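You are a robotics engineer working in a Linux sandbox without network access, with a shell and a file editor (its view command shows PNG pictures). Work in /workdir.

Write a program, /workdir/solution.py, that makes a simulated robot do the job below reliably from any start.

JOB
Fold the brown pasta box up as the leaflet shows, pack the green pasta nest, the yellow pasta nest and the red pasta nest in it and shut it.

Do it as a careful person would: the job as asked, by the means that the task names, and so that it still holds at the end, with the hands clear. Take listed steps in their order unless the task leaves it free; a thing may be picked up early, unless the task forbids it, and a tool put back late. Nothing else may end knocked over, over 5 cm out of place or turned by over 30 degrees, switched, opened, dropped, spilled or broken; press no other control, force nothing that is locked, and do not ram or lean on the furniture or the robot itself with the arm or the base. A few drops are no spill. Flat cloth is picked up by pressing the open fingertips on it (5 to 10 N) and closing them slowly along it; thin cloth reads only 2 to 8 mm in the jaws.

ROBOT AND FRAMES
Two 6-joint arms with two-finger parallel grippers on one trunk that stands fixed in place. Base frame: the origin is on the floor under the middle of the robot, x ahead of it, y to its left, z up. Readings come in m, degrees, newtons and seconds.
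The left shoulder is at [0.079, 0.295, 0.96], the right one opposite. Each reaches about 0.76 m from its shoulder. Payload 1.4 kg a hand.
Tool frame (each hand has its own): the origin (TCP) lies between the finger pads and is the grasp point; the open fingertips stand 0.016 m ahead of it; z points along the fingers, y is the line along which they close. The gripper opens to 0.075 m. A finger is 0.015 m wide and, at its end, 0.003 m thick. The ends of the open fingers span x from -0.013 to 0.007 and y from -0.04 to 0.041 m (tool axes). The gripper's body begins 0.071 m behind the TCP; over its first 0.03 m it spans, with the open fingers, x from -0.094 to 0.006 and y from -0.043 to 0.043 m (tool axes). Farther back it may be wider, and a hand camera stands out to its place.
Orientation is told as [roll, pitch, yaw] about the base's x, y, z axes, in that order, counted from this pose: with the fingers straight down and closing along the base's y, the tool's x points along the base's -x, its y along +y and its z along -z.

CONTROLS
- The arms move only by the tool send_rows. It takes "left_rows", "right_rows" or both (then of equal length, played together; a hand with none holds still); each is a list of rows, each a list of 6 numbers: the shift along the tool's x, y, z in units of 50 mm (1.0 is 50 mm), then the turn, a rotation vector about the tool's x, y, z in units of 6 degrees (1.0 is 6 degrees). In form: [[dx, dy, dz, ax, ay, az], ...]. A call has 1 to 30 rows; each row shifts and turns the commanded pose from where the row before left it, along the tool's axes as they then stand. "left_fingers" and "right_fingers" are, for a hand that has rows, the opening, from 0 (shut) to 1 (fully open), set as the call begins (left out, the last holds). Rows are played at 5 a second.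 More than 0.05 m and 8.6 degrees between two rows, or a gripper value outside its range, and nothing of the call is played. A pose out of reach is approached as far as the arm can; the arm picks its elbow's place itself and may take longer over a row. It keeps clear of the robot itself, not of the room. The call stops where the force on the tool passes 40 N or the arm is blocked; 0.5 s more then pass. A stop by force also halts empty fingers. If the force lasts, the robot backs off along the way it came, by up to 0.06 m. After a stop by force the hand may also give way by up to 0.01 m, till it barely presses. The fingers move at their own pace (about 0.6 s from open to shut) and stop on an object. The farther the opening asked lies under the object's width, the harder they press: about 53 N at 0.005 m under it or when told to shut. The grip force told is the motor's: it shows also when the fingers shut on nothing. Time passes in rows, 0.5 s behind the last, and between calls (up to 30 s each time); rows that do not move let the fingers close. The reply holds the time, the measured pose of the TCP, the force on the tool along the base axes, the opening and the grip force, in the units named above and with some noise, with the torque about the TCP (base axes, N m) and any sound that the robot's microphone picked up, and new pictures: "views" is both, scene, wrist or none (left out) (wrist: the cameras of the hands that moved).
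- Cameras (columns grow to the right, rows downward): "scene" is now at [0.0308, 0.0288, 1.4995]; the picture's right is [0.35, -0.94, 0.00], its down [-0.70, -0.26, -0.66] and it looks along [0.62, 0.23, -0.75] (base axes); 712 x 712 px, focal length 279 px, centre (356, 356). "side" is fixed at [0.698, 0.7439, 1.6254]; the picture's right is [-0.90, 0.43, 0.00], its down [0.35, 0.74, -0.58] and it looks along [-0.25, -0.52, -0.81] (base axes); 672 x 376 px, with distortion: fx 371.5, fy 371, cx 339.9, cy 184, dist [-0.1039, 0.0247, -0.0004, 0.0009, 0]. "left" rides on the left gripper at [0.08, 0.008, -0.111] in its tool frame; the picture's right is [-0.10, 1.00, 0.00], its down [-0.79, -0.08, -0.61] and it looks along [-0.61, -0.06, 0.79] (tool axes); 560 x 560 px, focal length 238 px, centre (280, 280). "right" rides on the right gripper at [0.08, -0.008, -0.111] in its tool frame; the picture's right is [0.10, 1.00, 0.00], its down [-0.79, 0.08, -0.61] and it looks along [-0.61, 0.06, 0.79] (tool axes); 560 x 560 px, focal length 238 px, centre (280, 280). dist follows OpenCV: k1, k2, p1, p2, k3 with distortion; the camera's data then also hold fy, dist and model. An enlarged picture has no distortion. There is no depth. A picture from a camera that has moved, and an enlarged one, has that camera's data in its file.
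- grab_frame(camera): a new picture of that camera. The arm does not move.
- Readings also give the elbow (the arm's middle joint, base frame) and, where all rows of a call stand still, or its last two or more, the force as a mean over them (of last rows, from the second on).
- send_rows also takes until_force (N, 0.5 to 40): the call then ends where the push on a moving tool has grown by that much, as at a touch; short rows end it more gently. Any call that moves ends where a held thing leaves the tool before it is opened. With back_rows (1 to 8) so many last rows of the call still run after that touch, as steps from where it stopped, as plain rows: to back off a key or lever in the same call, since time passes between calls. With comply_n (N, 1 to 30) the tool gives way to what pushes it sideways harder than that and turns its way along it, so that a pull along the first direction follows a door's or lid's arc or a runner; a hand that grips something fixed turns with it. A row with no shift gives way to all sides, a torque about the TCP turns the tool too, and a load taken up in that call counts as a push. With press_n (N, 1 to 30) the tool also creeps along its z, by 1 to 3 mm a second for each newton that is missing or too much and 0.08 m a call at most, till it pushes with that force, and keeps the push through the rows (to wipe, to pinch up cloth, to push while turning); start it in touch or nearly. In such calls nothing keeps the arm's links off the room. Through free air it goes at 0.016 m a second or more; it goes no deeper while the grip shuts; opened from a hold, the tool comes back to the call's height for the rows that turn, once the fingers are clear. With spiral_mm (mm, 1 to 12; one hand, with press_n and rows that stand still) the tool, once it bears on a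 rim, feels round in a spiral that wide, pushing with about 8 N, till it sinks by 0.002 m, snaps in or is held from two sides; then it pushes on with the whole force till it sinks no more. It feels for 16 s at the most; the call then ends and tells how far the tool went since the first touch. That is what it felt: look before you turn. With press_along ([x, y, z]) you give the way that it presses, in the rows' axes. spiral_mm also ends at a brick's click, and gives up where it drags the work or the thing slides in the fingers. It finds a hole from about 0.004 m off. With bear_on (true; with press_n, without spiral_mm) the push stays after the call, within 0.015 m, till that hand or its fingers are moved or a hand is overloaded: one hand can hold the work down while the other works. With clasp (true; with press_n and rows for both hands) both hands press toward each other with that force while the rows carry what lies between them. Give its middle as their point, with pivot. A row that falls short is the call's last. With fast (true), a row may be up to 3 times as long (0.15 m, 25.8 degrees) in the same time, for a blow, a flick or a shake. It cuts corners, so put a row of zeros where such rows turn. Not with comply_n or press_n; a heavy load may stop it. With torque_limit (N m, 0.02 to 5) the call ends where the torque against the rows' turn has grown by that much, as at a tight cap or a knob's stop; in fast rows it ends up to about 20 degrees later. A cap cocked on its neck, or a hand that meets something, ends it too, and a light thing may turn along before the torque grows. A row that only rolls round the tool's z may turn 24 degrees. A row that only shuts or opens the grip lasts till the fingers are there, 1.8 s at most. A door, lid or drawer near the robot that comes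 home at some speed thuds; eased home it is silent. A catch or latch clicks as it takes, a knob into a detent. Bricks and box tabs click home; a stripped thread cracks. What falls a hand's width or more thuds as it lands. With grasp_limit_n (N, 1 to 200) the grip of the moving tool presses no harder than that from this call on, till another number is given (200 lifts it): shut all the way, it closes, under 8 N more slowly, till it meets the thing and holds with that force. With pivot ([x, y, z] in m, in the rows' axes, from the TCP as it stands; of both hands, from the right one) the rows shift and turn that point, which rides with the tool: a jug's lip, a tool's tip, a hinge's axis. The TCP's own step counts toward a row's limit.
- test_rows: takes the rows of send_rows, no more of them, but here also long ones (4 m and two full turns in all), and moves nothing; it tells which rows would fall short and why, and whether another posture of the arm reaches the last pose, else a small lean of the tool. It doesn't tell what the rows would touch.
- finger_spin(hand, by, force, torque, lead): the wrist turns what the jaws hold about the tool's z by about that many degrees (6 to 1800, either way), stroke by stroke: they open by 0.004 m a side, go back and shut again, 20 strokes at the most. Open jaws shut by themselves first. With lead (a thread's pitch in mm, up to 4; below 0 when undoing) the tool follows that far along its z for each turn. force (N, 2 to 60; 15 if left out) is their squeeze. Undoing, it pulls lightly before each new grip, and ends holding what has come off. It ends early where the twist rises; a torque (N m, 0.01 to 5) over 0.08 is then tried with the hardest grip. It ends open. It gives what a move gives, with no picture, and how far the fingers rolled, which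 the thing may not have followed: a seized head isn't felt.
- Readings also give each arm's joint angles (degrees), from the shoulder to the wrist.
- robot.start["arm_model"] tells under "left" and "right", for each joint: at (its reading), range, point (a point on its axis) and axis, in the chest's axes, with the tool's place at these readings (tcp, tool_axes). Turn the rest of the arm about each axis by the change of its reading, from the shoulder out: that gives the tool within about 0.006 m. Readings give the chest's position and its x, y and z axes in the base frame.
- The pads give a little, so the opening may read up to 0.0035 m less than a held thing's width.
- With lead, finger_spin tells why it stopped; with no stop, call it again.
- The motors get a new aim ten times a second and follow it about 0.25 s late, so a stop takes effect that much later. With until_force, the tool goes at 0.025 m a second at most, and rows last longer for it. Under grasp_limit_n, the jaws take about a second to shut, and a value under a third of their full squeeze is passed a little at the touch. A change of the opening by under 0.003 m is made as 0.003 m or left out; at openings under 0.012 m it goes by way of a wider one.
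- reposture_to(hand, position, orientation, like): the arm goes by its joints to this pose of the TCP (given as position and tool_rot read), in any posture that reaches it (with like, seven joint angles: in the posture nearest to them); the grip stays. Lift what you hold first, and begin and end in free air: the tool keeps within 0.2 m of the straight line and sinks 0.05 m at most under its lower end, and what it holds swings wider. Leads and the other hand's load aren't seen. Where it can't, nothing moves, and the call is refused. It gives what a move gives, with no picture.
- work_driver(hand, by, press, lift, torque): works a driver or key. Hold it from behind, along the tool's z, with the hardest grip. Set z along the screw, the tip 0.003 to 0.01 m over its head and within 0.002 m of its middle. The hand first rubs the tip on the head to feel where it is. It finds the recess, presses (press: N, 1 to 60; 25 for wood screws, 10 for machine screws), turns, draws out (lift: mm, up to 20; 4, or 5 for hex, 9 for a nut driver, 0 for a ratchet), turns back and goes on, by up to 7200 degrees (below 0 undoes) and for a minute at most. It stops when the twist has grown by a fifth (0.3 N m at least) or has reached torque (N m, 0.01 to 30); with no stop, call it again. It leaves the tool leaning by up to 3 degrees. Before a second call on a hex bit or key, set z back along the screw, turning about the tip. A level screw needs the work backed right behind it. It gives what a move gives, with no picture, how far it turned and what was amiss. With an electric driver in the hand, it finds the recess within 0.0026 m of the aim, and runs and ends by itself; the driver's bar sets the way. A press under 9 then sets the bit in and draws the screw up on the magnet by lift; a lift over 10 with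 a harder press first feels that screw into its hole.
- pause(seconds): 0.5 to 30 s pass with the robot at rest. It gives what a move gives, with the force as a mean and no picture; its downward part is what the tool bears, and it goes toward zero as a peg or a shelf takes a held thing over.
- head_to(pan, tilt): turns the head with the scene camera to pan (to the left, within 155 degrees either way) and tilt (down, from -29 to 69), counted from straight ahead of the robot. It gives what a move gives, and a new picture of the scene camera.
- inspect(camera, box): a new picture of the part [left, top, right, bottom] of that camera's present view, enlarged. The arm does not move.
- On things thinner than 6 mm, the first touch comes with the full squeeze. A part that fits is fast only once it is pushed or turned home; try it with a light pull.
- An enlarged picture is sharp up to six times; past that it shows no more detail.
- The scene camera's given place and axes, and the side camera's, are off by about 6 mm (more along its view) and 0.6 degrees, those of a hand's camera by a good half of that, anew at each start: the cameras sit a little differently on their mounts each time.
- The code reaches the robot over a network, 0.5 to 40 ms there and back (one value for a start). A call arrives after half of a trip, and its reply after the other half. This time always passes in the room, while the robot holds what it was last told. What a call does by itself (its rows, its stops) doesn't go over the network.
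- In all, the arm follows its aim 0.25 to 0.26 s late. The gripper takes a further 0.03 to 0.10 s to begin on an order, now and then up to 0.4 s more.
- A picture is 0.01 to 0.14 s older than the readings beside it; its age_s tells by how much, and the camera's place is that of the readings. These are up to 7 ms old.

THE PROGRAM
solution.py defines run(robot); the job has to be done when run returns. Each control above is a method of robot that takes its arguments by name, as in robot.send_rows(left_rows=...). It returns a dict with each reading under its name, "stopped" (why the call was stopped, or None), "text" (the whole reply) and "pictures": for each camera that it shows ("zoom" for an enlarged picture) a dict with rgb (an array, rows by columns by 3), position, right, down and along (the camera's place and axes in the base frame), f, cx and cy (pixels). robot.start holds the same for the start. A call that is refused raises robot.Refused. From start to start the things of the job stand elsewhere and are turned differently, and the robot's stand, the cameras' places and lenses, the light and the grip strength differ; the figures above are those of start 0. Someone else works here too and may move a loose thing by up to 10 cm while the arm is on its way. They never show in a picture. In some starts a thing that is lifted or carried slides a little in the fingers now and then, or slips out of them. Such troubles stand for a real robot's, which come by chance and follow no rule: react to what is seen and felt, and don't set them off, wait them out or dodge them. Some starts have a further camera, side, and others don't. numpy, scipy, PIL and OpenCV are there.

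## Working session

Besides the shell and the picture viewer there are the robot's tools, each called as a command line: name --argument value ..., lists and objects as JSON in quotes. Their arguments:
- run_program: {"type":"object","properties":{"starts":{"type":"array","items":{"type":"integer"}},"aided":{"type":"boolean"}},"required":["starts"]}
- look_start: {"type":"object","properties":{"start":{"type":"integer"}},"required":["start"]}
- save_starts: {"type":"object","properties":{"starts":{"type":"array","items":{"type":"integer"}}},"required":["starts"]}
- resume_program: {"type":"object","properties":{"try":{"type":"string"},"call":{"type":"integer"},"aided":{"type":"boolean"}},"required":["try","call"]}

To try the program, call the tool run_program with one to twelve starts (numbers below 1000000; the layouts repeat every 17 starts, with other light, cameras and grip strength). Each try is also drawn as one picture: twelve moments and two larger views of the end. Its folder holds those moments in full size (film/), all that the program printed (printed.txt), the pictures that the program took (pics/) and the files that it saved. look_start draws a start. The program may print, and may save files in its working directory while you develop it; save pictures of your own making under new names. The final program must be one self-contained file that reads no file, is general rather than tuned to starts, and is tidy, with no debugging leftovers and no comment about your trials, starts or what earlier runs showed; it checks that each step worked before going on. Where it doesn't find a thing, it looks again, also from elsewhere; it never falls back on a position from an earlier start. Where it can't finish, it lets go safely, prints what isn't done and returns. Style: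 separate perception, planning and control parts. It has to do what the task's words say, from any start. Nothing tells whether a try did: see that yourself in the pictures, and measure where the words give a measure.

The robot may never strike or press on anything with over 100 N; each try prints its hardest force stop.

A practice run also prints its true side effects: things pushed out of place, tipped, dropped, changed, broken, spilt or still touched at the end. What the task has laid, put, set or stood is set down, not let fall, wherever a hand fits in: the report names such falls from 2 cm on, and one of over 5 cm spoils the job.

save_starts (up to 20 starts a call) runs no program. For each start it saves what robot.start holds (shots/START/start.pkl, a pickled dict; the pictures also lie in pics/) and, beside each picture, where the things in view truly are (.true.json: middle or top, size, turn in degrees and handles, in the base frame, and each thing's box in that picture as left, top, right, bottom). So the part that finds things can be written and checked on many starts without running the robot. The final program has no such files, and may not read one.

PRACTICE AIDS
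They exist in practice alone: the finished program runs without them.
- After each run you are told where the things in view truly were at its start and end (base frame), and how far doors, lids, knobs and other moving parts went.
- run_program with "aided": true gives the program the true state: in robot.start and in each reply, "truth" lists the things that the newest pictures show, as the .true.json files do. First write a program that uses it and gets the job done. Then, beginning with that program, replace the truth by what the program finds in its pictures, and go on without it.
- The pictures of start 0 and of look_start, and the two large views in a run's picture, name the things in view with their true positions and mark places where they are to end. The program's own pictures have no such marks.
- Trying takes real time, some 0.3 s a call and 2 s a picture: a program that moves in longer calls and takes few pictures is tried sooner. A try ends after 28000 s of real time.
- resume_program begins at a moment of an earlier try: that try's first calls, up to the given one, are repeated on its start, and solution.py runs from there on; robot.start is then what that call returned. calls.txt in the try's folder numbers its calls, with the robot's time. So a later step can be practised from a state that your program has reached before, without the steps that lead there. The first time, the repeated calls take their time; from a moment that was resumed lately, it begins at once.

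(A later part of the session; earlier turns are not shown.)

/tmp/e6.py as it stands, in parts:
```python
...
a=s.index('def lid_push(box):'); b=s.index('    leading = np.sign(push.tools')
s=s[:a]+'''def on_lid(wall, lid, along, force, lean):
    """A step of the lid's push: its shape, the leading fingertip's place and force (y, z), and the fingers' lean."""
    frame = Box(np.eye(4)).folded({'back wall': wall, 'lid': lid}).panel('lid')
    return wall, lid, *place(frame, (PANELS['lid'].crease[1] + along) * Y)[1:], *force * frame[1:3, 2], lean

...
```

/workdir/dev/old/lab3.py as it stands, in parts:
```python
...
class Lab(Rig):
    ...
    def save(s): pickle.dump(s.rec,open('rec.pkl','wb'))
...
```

```bash
cd /workdir && python - <<'EOF'
from PIL import Image, ImageDraw
d='runs/081_start116/pics/'
names='492_zoom 516_zoom 517_zoom 518_zoom 529_zoom 530_zoom 531_zoom 534_zoom 541_zoom 542_zoom 543_zoom 545_zoom 555_zoom 556_zoom 557_zoom 560_left 568_zoom 569_zoom 570_zoom 571_zoom'.split()
out=Image.new('RGB',(1500,1200))
for i,n in enumerate(names):
    im=Image.open(d+n+'.png').convert('RGB'); im.thumbnail((300,300))
    ImageDraw.Draw(im).text((4,4),n,fill=(255,0,0))
    out.paste(im,(300*(i%5),300*(i//5)))
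out.save('/tmp/a.png')
EOF
wc -l src/*.py; cat src/i_job.py
```

```text
   129 src/a_math.py
   178 src/b_shapes.py
   147 src/c_arm.py
   294 src/d_vision.py
   122 src/d_w_table.py
    68 src/d_x_calib.py
   110 src/d_y_eyes.py
   467 src/e_plan.py
   276 src/f_steps.py
   104 src/g_rig.py
   298 src/h_hands.py
   237 src/i_job.py
  2430 total


# ======================================================================================
# The job
# ======================================================================================

EARS = {'left front ear': (136, 68), 'right front ear': (136, 68), 'left back ear': (160, 88), 'right back ear': (160, 88)}
WINGS = ['left wing', 'right wing']


class Job:
    """Goes through the leaflet, and looks at the result of each step before the next."""

    def __init__(self, robot):
        self.hands = Hands(robot)
        self.eyes = Eyes(self.hands)
        self.table, self.quality, self.loose = None, 0.0, {}

    @property
    def box(self):
        return self.hands.box

    @property
    def locked(self):
        return self.hands.clicks >= 2

    def angle(self, name):
        return self.box.angles[name]

    def steps(self):
        step = functools.partial
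        return [('finding the blank', self.prepare),
                *((f'the {name}', step(self.fold, name, side_ways, 140, 72, 140)) for name in SIDES),
                *((f'the {name}', step(self.fold, name, ear_ways, *EARS[name], 172)) for name in EARS),
                ('the front wall', self.front_wall),
                ('the back wall', self.crease_back_wall),
                *((f'the {name}', step(self.fold, name, wing_ways, 157, 87, 170)) for name in WINGS),
                ('the flap', self.flap),
                ('raising the lid', self.raise_lid),
                *((f'packing the {colour} nest', step(self.pack, colour)) for colour in NEST_HUES),
                ('shutting the lid', self.shut)]

    # Looking

    def prepare(self):
        """Finds the blank, the table and the nests, and how far the arms truly stand from their readings."""
        hands, eyes = self.hands, self.eyes
        hands.go({hand: Arm.REST for hand in HANDS}, FAST)
        for _ in range(3):
            head, hands.box = eyes.find_blank()
            self.chart_table()
            sightings = []
            for hand in HANDS:
                for q in hands.planner.lookouts(hand, self.box, 8, hands.outline(other(hand))):
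                    hands.travel(hand, q, FULL_GAP)
                    sightings.append(Sighting(eyes.from_hand(hand), hands.arms[hand], hands.read(hand), hands.aims[hand]))
                hands.park(Arm.REST)
            if agreement(eyes.zoom(self.box.rim(), 45), Box(head.view.frame @ head.relative))[0] > 0.6 * head.quality:
                hands.box, eyes.error = survey(hands.arms, head, sightings, self.box)
                self.quality = head.quality
                self.chart_table()
                self.look_for_nests()
                return
        raise Trouble('the blank does not lie still')

    def chart_table(self):
        self.table = Table(self.eyes.whole(), self.box)
        self.hands.planner = Planner(self.hands.arms, self.table)

    def look(self, worked=()):
        known = LOCKED if self.locked else {}
        worked = [names for names in worked if names[0] not in known]
        found, self.quality = self.eyes.find_box(self.box.folded(known), worked, self.quality)
        self.hands.box = found.folded(known)

    def look_for_nests(self):
        hints = [(place(board.frame, (*board.outline.mean(0), 0)), np.ptp(board.outline, axis=0).max() / 2 + 50)
                 for board in self.table.low[:1]]
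        hints += [(self.box.frame[:3, 3], 130)] * (self.angle('inner wall') > 45)
        found = self.eyes.find_nests(self.table, self.box, hints)
        packed = {colour: place(inverse(self.box.frame), foot)[:2] for colour, foot in found.items() if in_box(self.box, foot)}
        self.hands.box = self.box.holding(packed)
        self.loose = {colour: foot for colour, foot in found.items() if colour not in packed}
        self.mind_nests()

    def mind_nests(self, but=None):
        self.hands.planner.nests = [nest_block(foot) for colour, foot in self.loose.items() if colour != but]

    def check_box(self):
        if agreement(self.eyes.zoom(self.box.rim(), 24), self.box)[0] < 0.5 * self.quality:
            raise Mishap('the box is not where it was')

    def check_nest(self, colour, hand):
        """Makes sure that the nest stands where it was seen before. From aside, its rings show below its top."""
        rings = self.loose[colour] + 0.7 * NEST_HEIGHT * Z
        seen = find_nests(self.eyes.from_hand(hand), rings, 70).get(colour)
        if seen is None or np.linalg.norm(seen - rings) > 21:
            raise Mishap(f'the {colour} nest is not where it was')

    def gauge_flap(self, hand):
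        """How much lower the flap's edge hangs than it should."""
        return np.clip(flap_edge(self.box)[2] - flap_edge(self.eyes.find_lid(hand, self.box))[2], -15, 25)

    # Working

    def attempt(self, plan, worked=(), check=None, **looks):
        """Makes the strokes of a plan as far as they go, and looks at what has come of them. Tells whether all were made.

        The last check before the touch is left out where a closer look has twice shown that nothing has moved.
        """
        hands, before = self.hands, self.box
        try:
            hands.perform(plan, check=(check or self.check_box) if hands.planner.failures < 2 else lambda: None, **looks)
            hands.park()
            went_well = True
        except Mishap:
            hands.retreat()
            went_well = False
        self.look(worked)
        changed = np.abs(self.box.rim() - before.rim()).max() > 8 or went_well and not worked
        hands.planner.failures = 0 if changed else hands.planner.failures + 1
        return went_well

    def arrange(self, ways, good=1.6):
        """A plan for the ways, after the box has been moved to where the arms can carry one out."""
        for _ in range(9):
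            plan, move = self.hands.planner.placing(self.box, ways, good)
            if plan is None:
                break
            if move is None:
                return plan
            self.attempt([move])
            good = max(good, cost_of(plan))
        raise Trouble('the arms cannot get at it')

    def work(self, ways, worked, **values):
        """Tells in what manner the last stroke was made, if all went well."""
        plan = self.arrange(functools.partial(ways, **values))
        return self.attempt(plan, worked) and plan[-1].manner

    def until(self, done, ways, worked, **values):
        for _ in range(8):
            if not done():
                self.work(ways, worked, **values)
        if not done():
            raise Trouble('it does not stay folded')

    def fold(self, name, ways, top, least, limit):
        """Folds a panel to top, and farther up to the limit, till it keeps the least angle."""
        parent = PANELS[name].parent
        worked = [(parent, name)] if parent in SIDES else [tuple(LID[:2]), (name,)] if parent == 'lid' else [(name,)]
        for _ in range(10):
            if self.angle(name) >= least:
                return
            if self.work(ways, worked, name=name, top=top) == 'set' and self.angle(name) > 60:
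                top = min(top + max(least + 3 - self.angle(name), 0) / KEPT, limit)
        if self.angle(name) < least - 4:
            raise Trouble('it does not stay folded')

    def front_wall(self):
        """Folds the front wall up, its top over and the inner wall down, till both of its tabs have clicked into their slots."""
        worked = [tuple(FRONT)] + [(name,) for name in SIDES]
        for _ in range(12):
            if self.angle('wall top') + self.angle('inner wall') < 38:
                self.work(top_ways, [tuple(FRONT[:2])])
            elif self.angle('front wall') < 30:
                self.work(front_ways, [tuple(FRONT[:2])])
            else:
                for name in SIDES:
                    if self.angle(name) < 76:
                        self.work(prop_ways, [], name=name)
                self.work(roll_ways, worked)
            if self.locked:
                return
        raise Trouble('the tabs do not click home')

    def crease_back_wall(self):
        """Folds the back wall up and lays it back, so that the wings and the flap can be folded against the table."""
        worked = [tuple(LID[:2]), ('flap',)]
        self.until(lambda: self.angle('flap') > 12, flap_ways, [('flap',)], top=112)
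        self.until(lambda: self.angle('back wall') > 25, back_ways, worked, manner='push')
        self.until(lambda: self.angle('back wall') < 15, lay_ways, worked)

    def flap(self):
        self.until(lambda: self.angle('flap') > 44, flap_ways, [tuple(LID[:2]), ('flap',)], top=112)

    def raise_lid(self):
        self.until(lambda: self.angle('back wall') > 34, back_ways, [tuple(LID[:2])], manner='set')

    def pack(self, colour):
        for _ in range(7):
            if colour in self.box.nests:
                return
            if colour in self.loose:
                plan = self.plan_carry(colour)
                self.attempt(plan, check=functools.partial(self.check_nest, colour, plan[0].hand))
            self.look_for_nests()
        raise Trouble('the nest is not in the box')

    def plan_carry(self, colour):
        """A plan that packs the nest, or first brings it nearer."""
        self.mind_nests(but=colour)
        planner, foot = self.hands.planner, self.loose[colour]
        packing = functools.partial(packing_ways, foot=foot)
        plan = planner.plan(self.box, packing)
        if planner.remoteness(foot) < 600 or plan and plan[0].cost < 2.5:
            return self.arrange(packing)
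        return self.arrange(functools.partial(fetching_ways, foot=foot, depots=planner.depots), good=3.0)

    def shut(self):
        worked = [tuple(LID[:2]), ('flap',)]
        for _ in range(7):
            if self.angle('back wall') + self.angle('lid') > 150:
                self.work(pressing_home_ways, worked)
            else:
                self.attempt(self.arrange(shutting_ways), worked, gauge=self.gauge_flap)
            if self.angle('back wall') + self.angle('lid') > 172:
                return
        raise Trouble('the lid does not stay shut')

    def let_go(self):
        if self.table is not None:
            with contextlib.suppress(Trouble):
                self.hands.retreat()


def run(robot):
    job = Job(robot)
    steps = job.steps()
    for done, (_, step) in enumerate(steps):
        try:
            step()
        except (Trouble, Mishap, robot.Refused) as trouble:
            job.let_go()
            print(f'Stopped, as {trouble}. Not done:', ', '.join(name for name, _ in steps[done:]))
            return
    print('The nests are packed and the box is shut.')
```

View /tmp/a.png

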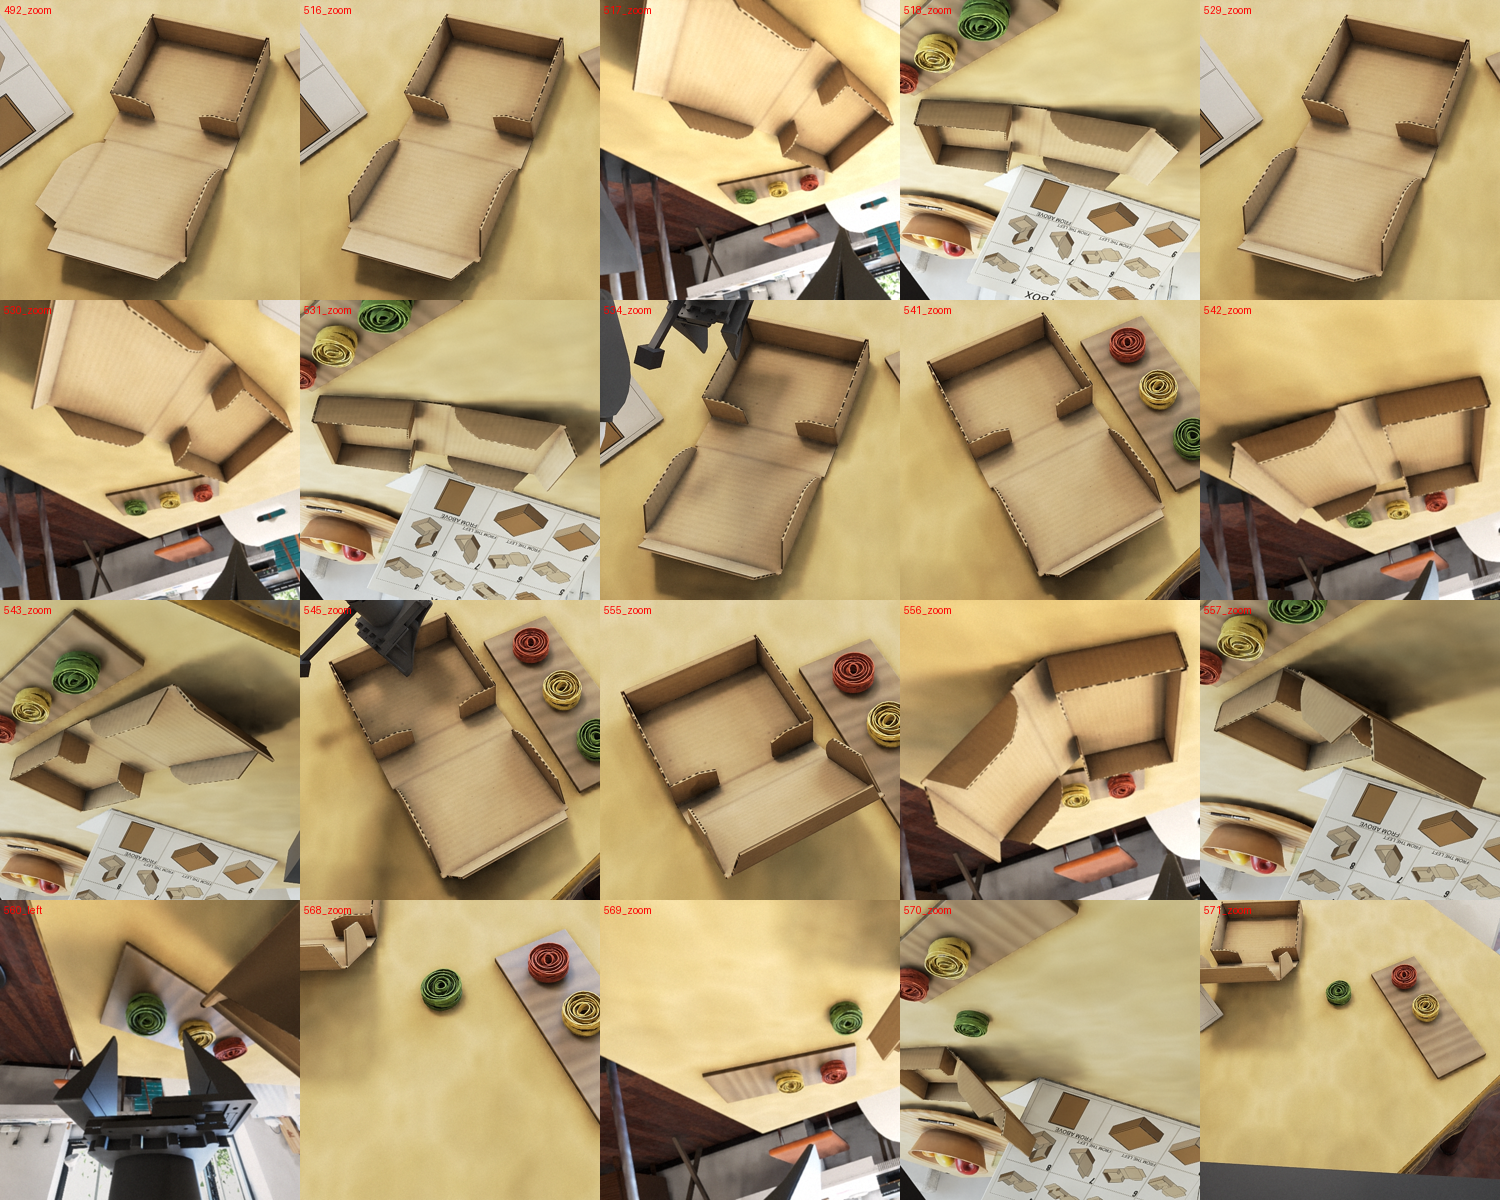

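```bash
cd /workdir && cat src/e_plan.py
```

```text
# ======================================================================================
# Planning: ways for the hands
# ======================================================================================

LEAD_IN = 13.0
COUNTER = -0.7 * np.array([1, 1, 0])


def spread(count, most):
    return np.unique(np.linspace(0, count - 1, most).round().astype(int))


class Stroke:
    """One of the choices for one arm: its tool poses, and the force that a spot of the hand exerts at each."""

    def __init__(self, arm, choices, index, cost):
        self.arm, self.hand, self.cost = arm, arm.hand, cost
        self.tools, self.spot, self.forces = choices.tools[index], choices.spots[index], choices.forces[index]
        self.gap, self.boxes, self.entry = choices.gap, choices.boxes, choices.entry
        self.manner, self.after, self.strain = choices.manner, choices.after, choices.strain
        self.joints, self.points = arm.solve(self.tools), place(self.tools, self.spot)

    def aims(self, load=1.0, shift=(0, 0, 0), extra=(0, 0, 0)):
        return self.arm.aim(self.arm.solve(pose(shift) @ self.tools), self.forces * load + extra, self.spot)

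    def outline(self):
        """Balls round the arm and the hand, both where they are and where the motors aim."""
        some, outset = spread(len(self.tools), 5), self.arm.solve(pose(LEAD_IN * self.entry) @ self.tools[0])
        aims = np.vstack([self.arm.aim(outset), self.aims()[some], self.aims(extra=self.strain)[-1]])
        balls = np.vstack([*self.arm.outline(np.vstack([outset, self.joints[some]]), self.gap), *self.arm.told_outline(aims, self.gap)])
        return balls[np.unique((balls / 14).round(), axis=0, return_index=True)[1]]


class Choices:
    """Many ways to do the same thing: tools (m, n, 4, 4), spots (m, 3), forces (m, n, 3), dislike (m).

    The box is in the given shapes along the way, the fingers may touch the named panels, and they come in from entry.
    """

    def __init__(self, tools, spots, forces, gap, dislike, boxes, touched, entry):
        self.tools, self.gap, self.boxes, self.touched, self.entry = tools, gap, boxes, touched, entry
        self.spots = np.broadcast_to(spots, (len(tools), 3))
        self.forces = np.broadcast_to(np.array(forces, float), tools.shape[:2] + (3,))
        self.dislike = np.broadcast_to(dislike, len(tools))
        self.manner, self.after, self.joints, self.strain = 'hold', {}, {}, np.zeros(3)

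    def meant(self, manner, after=()):
        """Notes in what manner the stroke is to be made, and the angles that it should leave behind."""
        self.manner, self.after = manner, dict(after)
        return self

    def against(self, stroke):
        """The same holds, strained against the stroke's push, and disliked by the moment with which it would turn the box."""
        levers = stroke.points - (self.tools[:, -1, :3, 3] + rotate(self.tools[:, -1, :3, :3], self.spots))[:, None]
        holds = copy.copy(self)
        holds.strain = max(COUNTER * stroke.forces, key=np.linalg.norm)
        holds.dislike = self.dislike + shortfall(-np.abs(np.cross(levers, stroke.forces)[..., 2]).max(1), -1000, -250)
        return holds


def shortfall(have, least, ample):
    """Nothing where there is ample room, 1 at the least that will do, and endless below that."""
    return np.where(have < least, np.inf, np.maximum((ample - have) / (ample - least), 0) ** 2)


def cost_of(plan):
    return sum(stroke.cost for stroke in plan) if plan else np.inf


class Planner:
    """Picks, from the ways to do a thing, those that the arms reach with room to spare.

    After failures it is less strict about which is best, so that it does not pick the same one again.
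    """

    def __init__(self, arms, table):
        self.arms, self.table, self.nests, self.failures = arms, table, [], 0

    @property
    def low(self):
        return self.table.low + self.nests

    def room(self, arm, q, gap):
        """How near the arm comes to the platform or a tall thing, and all but its fingers to the table."""
        balls = arm.outline(q, gap)
        palm = carry(arm.tool(q), PALM)
        return np.minimum(clearance(balls, [PLATFORM] + self.table.tall), (palm[..., 2] - palm[..., 3]).min(-1) - self.table.height + 10)

    def box_room(self, tools, gap, box, touched=()):
        """How near the hand comes to the box and low things, but for its fingers and the panels that they are to touch."""
        reach = tools[..., :3, 3].reshape(-1, 3)
        blocks = {name: block for name, block in [*box.blocks().items(), *enumerate(self.low)]
                  if name == 'base' or block.distance(reach).min() < 200}
        fingers = carry(tools, hand_balls(gap)[:-len(PALM)])
        room = [clearance(fingers, [block]) + (14 if name in touched else 0) for name, block in blocks.items()]
        return np.minimum(np.min(room, 0), clearance(carry(tools, PALM), blocks.values()) - 3)

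    def strokes(self, choices, hand, most=1, beside=None):
        """The best of the choices for a hand, best first, clear of the balls beside."""
        arm, gap = self.arms[hand], choices.gap
        some = spread(choices.tools.shape[1], 7)
        if hand not in choices.joints:
            choices.joints[hand] = arm.solve(np.hstack([pose(LEAD_IN * choices.entry) @ choices.tools[:, :1], choices.tools[:, some]]))
        q, forces = choices.joints[hand], np.insert(choices.forces[:, some], 0, 0, 1)
        forces[:, -1] += choices.strain
        cost = choices.dislike + shortfall(arm.chain.margin(q).min(1), 4, 16)
        cost += min(self.failures, 3) * np.random.default_rng(self.failures).random(len(cost))
        cost[np.abs(np.diff(q, axis=1)).max((1, 2), initial=0) > 2] = np.inf
        order = np.argsort(cost)[:np.isfinite(cost).sum()]
        if beside is not None and len(order):
            order = order[apart(carry(choices.tools[order, -1], rough_hand(gap)), beside) > 10]
        found, size = [], 170 // len(some)
        for first in range(0, len(order), size):
            batch = order[first:first + size]
            limit = sorted(found)[most - 1][0] if len(found) >= most else np.inf
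            if cost[batch[0]] >= limit:
                break
            aims = arm.aim(q[batch], forces[batch], choices.spots[batch][:, None])
            told = arm.told_outline(aims, gap)
            room = np.minimum(self.room(arm, q[batch], gap), clearance(told, [PLATFORM]))
            total = cost[batch] + shortfall(arm.chain.margin(aims).min(1), 1, 6) + shortfall(room.min(1), 12, 30)
            if beside is not None:
                total += shortfall(np.minimum(apart(arm.outline(q[batch], gap), beside), apart(told, beside) - 2).min(1), 10, 32)
            for step in some:
                left = total < limit
                if left.any():
                    room = self.box_room(choices.tools[batch[left], step], gap, choices.boxes[step], choices.touched)
                    total[left] += shortfall(room, 1.5, 7) / 2
            found += [(c, i) for c, i in zip(total, batch) if c < limit]
        return [Stroke(arm, choices, i, c) for c, i in sorted(found)[:most]]

    def single(self, choices, hands=HANDS, beside=None):
        return min((s for hand in hands for s in self.strokes(choices, hand, 1, beside)), key=lambda s: s.cost, default=None)

    def pair(self, holds, works):
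        """The best strokes for one hand to hold while the other does the works, one after the other.

        Where no plain hold leaves room for all of them, the later ones are left to another plan.
        """
        best, plan = np.inf, None
        options = {hand: [] for hand in HANDS}
        for hand, work in itertools.product(HANDS, works):
            options[hand].append(all(options[hand]) and self.strokes(work, hand, 24))
        tries = [(len(works), rank) for rank in (0, 5, 13, 23)] + [(1, rank) for rank in (0, 1, 2, 4, 7, 11, 16) if len(works) > 1]
        for (count, rank), hand in itertools.product(tries, HANDS):
            if not all(options[hand][:count]) or rank >= max(map(len, options[hand][:count])):
                continue
            chosen = [strokes[min(rank, len(strokes) - 1)] for strokes in options[hand][:count]]
            if cost_of(chosen) >= best - 0.3 - (count < len(works)):
                continue
            if hold := self.single(holds.against(chosen[0]), [other(hand)], np.vstack([stroke.outline() for stroke in chosen])):
                chosen += itertools.takewhile(bool, (self.single(work, [hand], hold.outline()) for work in works[count:]))
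                if len(chosen) < len(works):
                    hold.cost += 1.5 if holds.manner == 'hold' else np.inf
                if cost_of([hold] + chosen) < best:
                    best, plan = cost_of([hold] + chosen), [hold] + chosen
        return plan

    def plan(self, box, ways):
        """The best strokes for the ways: a hold and some works for the other hand, or one work alone."""
        holds, *works = ways(box)
        if holds is not None:
            return self.pair(holds, works)
        stroke = self.single(works[0])
        return stroke and [stroke]

    def standing_room(self, box, frames):
        """How much room the box would have at each of the frames, to the table's edge and to the things on it."""
        things = [block for block in self.low + self.table.tall + [PLATFORM] if block.distance(box.frame[:3, 3] + 9 * Z) > 50]
        rim = place(inverse(box.frame), box.rim())
        overhang = np.select([np.arange(len(rim)) < len(PANELS['base'].rim), rim[:, 2] < 12], [-25, 5], np.inf)
        points = place(frames, rim)
        return np.min([(overhang - self.table.top.distance(points)).min(-1), *(block.distance(points).min(-1) for block in things)], 0)

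    def placing(self, box, ways, good, steps=(40, 40, 15)):
        """The plan for the ways at the best place for the box, and a stroke that brings it toward there if it stands elsewhere.

        No place is taken to be better than one with a plan of good cost. If none will do, it looks in finer steps.
        """
        plan, move = self.plan(box, ways), None
        if (best := cost_of(plan)) < good + 0.7:
            return plan, move
        places = np.transpose(grid(range(-7, 8), range(-7, 8), range(-9, 10) if handles(box) else [0])) * steps
        frames = pose(places * [1, 1, 0]) @ box.frame @ pose(rotation=turn(Z, places[:, 2]))
        least = min(self.standing_room(box, box.frame), 12) - 1
        free = np.concatenate([self.standing_room(box, part) for part in np.array_split(frames, 25)]) > least
        places, frames = places[free], frames[free]
        pairs = KDTree(places / steps).query_pairs(1.1, np.inf, output_type='ndarray').T
        lengths = np.linalg.norm((places[pairs[0]] - places[pairs[1]]) / (200, 200, 60), axis=1)
        start = np.abs(places).sum(1).argmin()
        efforts, before = dijkstra(csr_matrix((lengths, pairs), (len(places),) * 2), False, start, True)
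        shapes = [box] + [choices.boxes[-1] for choices in ways(box) if choices]
        for goal in np.argsort(efforts)[1:]:
            if efforts[goal] + 0.7 + good >= best:
                break
            there = min(self.standing_room(shape, frames[goal]) for shape in shapes) > 12 and self.plan(box.at(frames[goal]), ways)
            if efforts[goal] + 0.7 + cost_of(there) < best:
                path = [goal]
                while before[path[-1]] != start:
                    path.append(before[path[-1]])
                if toward := self.move(box, frames[path], least - 4):
                    best, plan, move = efforts[goal] + 0.7 + cost_of(there), there, toward
        return (plan, move) if plan or steps[0] < 40 else self.placing(box, ways, good, (17, 17, 7))

    def move(self, box, frames, least):
        """A stroke that takes the box straight to one of the frames, of which the first are the most welcome."""
        best, found = np.inf, None
        for rank, frame in enumerate(frames):
            passed = np.array([between(box.frame, frame, share) for share in np.linspace(0, 1, 13)])
            if min(rank, 1) + rank / 4 < best and self.standing_room(box, passed).min() > least:
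                for stroke in filter(None, map(self.single, moving_ways([box.at(each) for each in passed[::2]]))):
                    if min(rank, 1) + rank / 4 + stroke.cost < best:
                        best, found = min(rank, 1) + rank / 4 + stroke.cost, stroke
        return found

    def remoteness(self, point):
        """How far the point lies from the nearer shoulder, seen from above."""
        return min(np.linalg.norm((point - arm.chain.points[0])[:2]) for arm in self.arms.values())

    def depots(self, foot, box):
        """For each direction, the best flat and free place (x, y, z, dislike) to which a remote nest can be pushed."""
        def room(points):
            return min(thing.distance(points + 12 * Z).min() for thing in things)

        things, found = self.table.tall + self.nests + list(box.blocks().values()), []
        for ahead, aside in zip(*grid(*[range(-180, 181, 20)] * 2)):
            point = foot + (ahead, aside, 0)
            if self.remoteness(point) > self.remoteness(foot) - 25 or self.table.top.distance(point) > -50:
                continue
            floors = {self.table.floor(point + rotate(turn(Z, angle), 34 * X)) for angle in range(0, 360, 45)}
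            point[2] = max(floors)
            if len(floors) == 1 and point[2] < foot[2] + 3 and room(point) > 55 and room(np.linspace(foot, point, 9)[1:]) > NEST_RADIUS:
                found.append((*point, max(self.remoteness(point) - 560, 0) / 40 + np.hypot(ahead, aside) / 200 + (foot[2] - point[2]) / 5))
        best = {round(np.arctan2(*(end[:2] - foot[:2])) / 0.08): end for end in sorted(found, key=lambda end: -end[3])}
        return list(best.values())

    def lookouts(self, hand, box, count, beside):
        """Postures, as unlike each other as can be, from which the hand's camera sees much of the flat blank."""
        arm, random = self.arms[hand], np.random.default_rng(1)
        lean, heading, spin = random.uniform((0, -130, -180), (42, 130, 180), (3000, 3)).T
        tips = place(box.frame, random.uniform((-170, -220, 65), (170, 320, 110), (3000, 3)))
        tools = held_at(tips, turn(Z, heading) @ turn(Y, -lean) @ turn(Z, spin) @ DOWN, TIP * Z)
        seen = place(inverse(tools @ arm.camera), box.rim())
        inside = (np.abs(seen[..., :2] + [0, 0.3] * seen[..., 2:]) < [0.95, 0.65] * seen[..., 2:]).all(-1)
        q = arm.solve(tools)
        q = q[(inside.mean(1) > 0.5) & (arm.chain.margin(q) > 10)]
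        q = q[(self.room(arm, q, FULL_GAP) > 50) & (apart(arm.outline(q, FULL_GAP), beside) > 50)]
        if len(q) < count:
            raise Trouble(f'the {hand} hand cannot look at the box')
        chosen = [np.argmin(np.linalg.norm(q - q.mean(0), axis=1))]
        while len(chosen) < count:
            chosen.append(np.argmax(cdist(q / q.std(0), q[chosen] / q.std(0)).min(1)))
        return q[chosen][np.argsort(q[chosen, 5])]

    def route(self, hand, start, goal, gap, box, beside, wide=18):
        """Joint angles that lead from start to goal, clear of everything and of the balls beside."""
        arm = self.arms[hand]

        def room(q):
            tools = arm.tool(q)
            fingers = carry(tools, hand_balls(gap))
            both = np.concatenate([arm.outline(q, gap), arm.told_outline(arm.aim(q), gap)], -2)
            card = np.minimum(self.box_room(tools, gap, box), (fingers[..., 2] - fingers[..., 3]).min(-1) - self.table.height)
            return np.array([card, self.room(arm, q, gap) - 6, apart(both, beside) - 8, clearance(both, [PLATFORM]) - 8,
                             4 * arm.chain.margin(q)])

        def clear(a, b):
            count = int(np.abs(b - a).max() / 0.04) + 3
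            q = np.linspace(a, b, count)
            tips = place(arm.tool(q), (0, 0, TIP))
            need = np.min([least + wide / 60 * np.linalg.norm(tips - end, axis=1) for end, least in ends], 0)
            return np.all(room(q) >= np.minimum(need, wide))

        def raised(q, by):
            return arm.solve(pose(by) @ arm.tool(q))

        if room(goal[None])[1:].min() < -4:
            return None
        ends = [(place(arm.tool(q), (0, 0, TIP)), np.minimum(room(q[None]), 6) - 2) for q in (start, goal)]
        if clear(start, goal):
            return np.array([start, goal])
        random = np.random.default_rng(0)
        trees = [[[start]], [[goal]]]
        for attempt in range(120):
            side = attempt % 2
            stem = trees[side][-1 if attempt < 8 else random.integers(len(trees[side]))]
            if attempt < 6:
                q = raised(stem[-1], 40 * Z)
            elif attempt < 8:
                q = np.r_[stem[-1][0], arm.REST[1:]]
            elif random.random() < 0.5:
                q = raised(stem[-1], random.normal(0, 35, 3) + 40 * Z - 30 * arm.tool(stem[-1])[:3, 2])
            else:
                q = stem[-1] + random.uniform(0.2, 1) * (arm.REST - stem[-1]) * (random.random(6) < 0.7)
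            if clear(stem[-1], q):
                trees[side].append(stem + [q])
                for branch in sorted(trees[1 - side], key=lambda b: len(b) + np.abs(b[-1] - q).max())[:5]:
                    if clear(q, branch[-1]):
                        way = stem + [q] + branch[::-1]
                        return np.array(way[::-1] if side else way)
        return self.route(hand, start, goal, gap, box, beside, wide / 2) if wide > 5 else None


def other(hand):
    return HANDS[1 - HANDS.index(hand)]


# ======================================================================================
# Planning: ways to hold and fold card
# ======================================================================================

CORNERS = np.array([(x, y, TIP) for x in (6, -4) for y in (2.5, -2.5)])
KNUCKLES = np.array([(x, y, -12.0) for x in (6, -34) for y in (7, -7)])
DOWN = np.diag([-1.0, 1, -1])


def grid(*values):
    """Each combination of the values, as one array for each."""
    return [np.array(column, float) for column in zip(*itertools.product(*values))]


def slanted(ahead, lean, tilt, spin):
    """Tool rotations with the fingers down, leant toward ahead, tilted across it and spun from it."""
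    across = np.cross(ahead, Z)
    return turn(across, lean) @ turn(ahead, tilt) @ turn(Z, spin) @ pointing(-Z, ahead)


def foremost(rotations, ways):
    """The corner of the shut fingertips that leads in a direction."""
    return CORNERS[np.argmax(rotate(np.swapaxes(rotations, -1, -2), ways) @ CORNERS.T, 1)]


def pressing(boxes, name, points, force):
    """Ways to hold the box still, with the shut fingertips on a panel that lies flat: points (x, y, dislike)."""
    index, lean, heading, spin = grid(range(len(points)), (5, 17, 29, 40), range(-120, 121, 30), range(-135, 136, 45))
    points = np.array(points, float)[index.astype(int)]
    rotations = turn(Z, heading) @ turn(Y, -lean) @ turn(Z, spin) @ DOWN
    spots = foremost(rotations, -Z)
    frames = np.array([box.panel(name) for box in boxes])
    tips = place(frames, np.c_[points[:, :2], np.full(len(points), CARD * (frames[-1, 2, 2] > 0))])
    tools = held_at(np.swapaxes(tips, 0, 1), rotations[:, None], spots[:, None])
    lying = [name for name in PANELS if boxes[-1].panel(name)[2, 2] > 0.97]
    return Choices(tools, spots, force, 0, points[:, 2] + (lean / 55) ** 2, boxes, [name] + lying, Z)


def pushing(boxes, name, points, depths, lifts, inward, leans, touched):
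    """Ways to fold with the shut fingers against a panel's edge, at points (x, y, dislike) of it.

    The fingertips reach past the edge by depths, and push with lifts across the panel and with inward along it.
    Where they can't reach past it, only a finger's flat face finds a hold, with its whole end on the table.
    """
    panel = PANELS[name]
    frames = np.array([box.panel(name) for box in boxes])
    outward, across = rotate(frames[:, :3, :3], panel.outward), frames[:, :3, 2]
    ahead = unit(np.cross(rotate(frames[0, :3, :3], panel.axis), Z))
    tilts, spins = (range(-36, 37, 12), (-90, -60, -20, 20, 60, 90)) if np.any(depths) else ([0], (-90, 90))
    index, lean, tilt, spin = grid(range(len(points)), list(leans), tilts, spins)
    points = np.array(points, float)[index.astype(int)]
    rotations = slanted(ahead, lean, tilt, spin)
    leant = turn(np.cross(ahead, Z), lean)
    spots = foremost(rotations, rotate(leant, ahead - 0.05 * Z))
    fingers = rotate(leant, -Z)[:, None]
    past = np.where(dot(fingers, across)[..., None] < 0, fingers, -outward) * np.reshape(depths, (-1, 1))
    edges = np.swapaxes(place(frames, np.c_[points[:, :2], np.zeros(len(points))]), 0, 1)
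    forces = across * np.reshape(lifts, (-1, 1)) - outward * np.reshape(inward, (-1, 1))
    raised = rotate(rotations, spots - foremost(rotations, -Z))[:, 2]
    dislike = points[:, 2] + np.array([leans[value] for value in lean]) + (tilt / 50) ** 2 + 0.3 * cosd(spin)
    dislike[raised > max(0.7, np.min(depths) / 2)] = np.inf
    return Choices(held_at(edges + past, rotations[:, None], spots[:, None]), spots, forces, 0, dislike, boxes, touched, -ahead)


def sweeping(boxes, name, point, height, forces, slack):
    """Ways to turn an upright panel, with the shut fingertips low on its outer face.

    Higher up, the fingers may stand out toward the panel by the slack of each step at the most.
    """
    frames = np.array([box.panel(name) for box in boxes])
    across = unit(frames[:, :3, 2] * [1, 1, 0])
    turned = np.degrees(np.unwrap(np.arctan2(across[:, 1], across[:, 0])))
    lean, heading, spin, follow = grid((4, 14, 24), range(-180, 180, 40), range(-180, 180, 20), (0, 0.5, 1))
    spins = spin[:, None] + follow[:, None] * (turned - turned[0])
    rotations = (turn(Z, heading) @ turn(Y, -lean))[:, None] @ turn(Z, spins) @ DOWN
    middle = CORNERS.mean(0)
    ways = rotate(np.swapaxes(rotations, -1, -2), across)
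    low = (ways @ (CORNERS - middle).T).max(-1)
    high = (ways @ (KNUCKLES - middle).T).max(-1)
    tips = place(frames, (*point, 0)) - across * np.maximum(low, high)[..., None]
    tips[..., 2] = boxes[0].frame[2, 3] + height + 5 * sind(lean)[:, None]
    dislike = (lean / 45) ** 2 + follow / 8 + shortfall(1 - ((high - low) / slack).max(1), 0, 1)
    forces = across * np.reshape(forces, (-1, 1))
    return Choices(held_at(tips, rotations, middle), middle, forces, 0, dislike, boxes, [name], -across[0])


def rolling(boxes, path, forces, gap, touched):
    """Ways for the leading fingertip of the open hand to follow a path of points, with the fingers upright."""
    across, ahead = boxes[0].frame[:3, :2].T
    along, tilt, spin = grid((-20, 0, 20), range(-36, 37, 9), (-90, 90))
    rotations = slanted(ahead, 0 * tilt, tilt, spin)
    spots = foremost(rotations, -Z)
    spots[:, 1] = np.sign(rotations[:, :, 1] @ ahead) * (gap / 2 + 1.25)
    tips = path + along[:, None, None] * across
    return Choices(held_at(tips, rotations[:, None], spots[:, None]), spots, forces, gap, (tilt / 45) ** 2 + np.abs(along) / 100,
                   boxes, touched, -ahead)


def pinching(boxes, name, thickness, gap, forces=(0, 0, 0)):
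    """Ways to hold a panel by its faces, with the fingers over its edge. The forces act at its foot."""
    panel = PANELS[name]
    along, tilt, flip = grid((-30, 0, 30), range(-45, 46, 9), (1, -1))
    fingers = rotate(turn(Z, tilt), -panel.outward)
    points = panel.crease + 38 * panel.outward + along[:, None] * panel.axis + (thickness - CARD) / 2 * Z
    grips = pose(points, pointing(fingers, flip[:, None] * np.cross(fingers, Z)))
    tools = np.array([box.panel(name) for box in boxes]) @ grips[:, None]
    return Choices(tools, 42 * Z, forces, gap, (tilt / 50) ** 2 + np.abs(along) / 150, boxes, family(name), Z)


def lugging(boxes, name, thickness):
    """Ways to hold a standing wall upright, and bring the box along by it."""
    choices = pinching([box.folded({name: 90}) for box in boxes], name, thickness, 44)
    return choices.meant('lug', {name: max(boxes[0].angles[name], 78)})


def tracing(boxes, path, leans, forces, way, touched, alongs=(0,), extras=None, spins=(-90, -70, 70, 90), floor=2):
    """Ways for a fingertip to follow a path (y, z) in the box's frame, with the fingers leant toward way * y and above a floor."""
    frame, extras = boxes[0].frame, extras or {0: 0}
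    ahead = frame[:3, 1] * way
    along, extra, tilt, spin = grid(alongs, list(extras), range(-36, 37, 12), spins)
    rotations = slanted(ahead, extra[:, None] + np.array(leans, float), tilt[:, None], spin[:, None])
    spots = foremost(rotations[:, len(path) // 2], ahead - 0.3 * Z)
    tips = place(frame, np.insert(np.array(path, float), 0, 0, 1)) + along[:, None, None] * frame[:3, 0]
    tools = held_at(tips, rotations, spots[:, None])
    tools[..., 2, 3] += np.maximum(0, frame[2, 3] + floor - place(tools, CORNERS)[..., 2].min(-1))
    dislike = np.abs(along) / 100 + np.array([extras[value] for value in extra]) + (tilt / 50) ** 2 + 0.3 * cosd(spin)
    forces = np.insert(np.array(forces, float), 0, 0, 1) @ frame[:3, :3].T
    return Choices(tools, spots, forces, 0, dislike, boxes, touched, -ahead)


def carrying(box, start, ends):
    """Ways to lift a nest, level, from its foot at start over the box's walls to one of the ends (x, y, z, dislike)."""
    index, lean, heading, veer = grid(range(len(ends)), (0, 12, 20, 27, 34, 40, 46), range(-104, 105, 8), range(-60, 61, 20))
    ends, shares = np.array(ends, float)[index.astype(int)], np.array([0, 0, 1 / 4, 2 / 4, 3 / 4, 1, 1])
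    feet = start + shares[:, None] * (ends[:, None, :3] - start)
    feet[:, 1:-1, 2] = box.frame[2, 3] + WALL + 16
    rotations, spot = turn(Z, heading[:, None] + veer[:, None] * shares) @ turn(Y, -lean)[:, None] @ DOWN, 12 * Z
    tools = held_at(feet + (10 + lean / 15)[:, None, None] * Z, rotations, spot)
    dislike = ends[:, 3] + (lean / 50) ** 2 + np.abs(veer) / 200
    return Choices(tools, spot, np.zeros(3), 2 * NEST_RADIUS + 9, dislike, [box] * len(shares), ['base'], Z)


def raking(box, start, ends):
    """Ways to push a nest from start to one of the ends (x, y, z, dislike), with the shut fingers slanting down behind it.

    They lie either across its way, with their straight edge ahead, or along it, over the nest's top.
    Where they can't reach behind it, they press on its top, which gives a poorer hold.
    """
    # the fingers' heading from the way and their spin, how far behind the nest's middle and how high they begin, and their push
    stances = np.array([row for spin in (-90, 90) for row in ((spin, spin, 43, 19, 0), (180, spin, 34, 27, 0), (180, spin, -17, 33, 4))])
    index, stance, lean = grid(range(len(ends)), range(len(stances)), range(40, 69, 2))
    ends, (heading, spin, behind, height, push) = np.array(ends, float)[index.astype(int)], stances[stance.astype(int)].T
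    way, shares = ends[:, :3] - start, np.linspace(0, 1, 5)
    rotations = turn(Z, np.degrees(np.arctan2(way[:, 1], way[:, 0])) + heading) @ turn(Y, -lean) @ turn(Z, spin) @ DOWN
    first = start - behind[:, None] * unit(way * [1, 1, 0]) + height[:, None] * Z
    tools = held_at(first[:, None] + shares[:, None] * (way + 8 * unit(way))[:, None], rotations[:, None], 2 * Z)
    dislike = ends[:, 3] + (lean / 80) ** 2 + 4 * (push > 0)
    return Choices(tools, 2 * Z, -push[:, None, None] * Z, 0, dislike, [box] * len(shares), [], Z)
```

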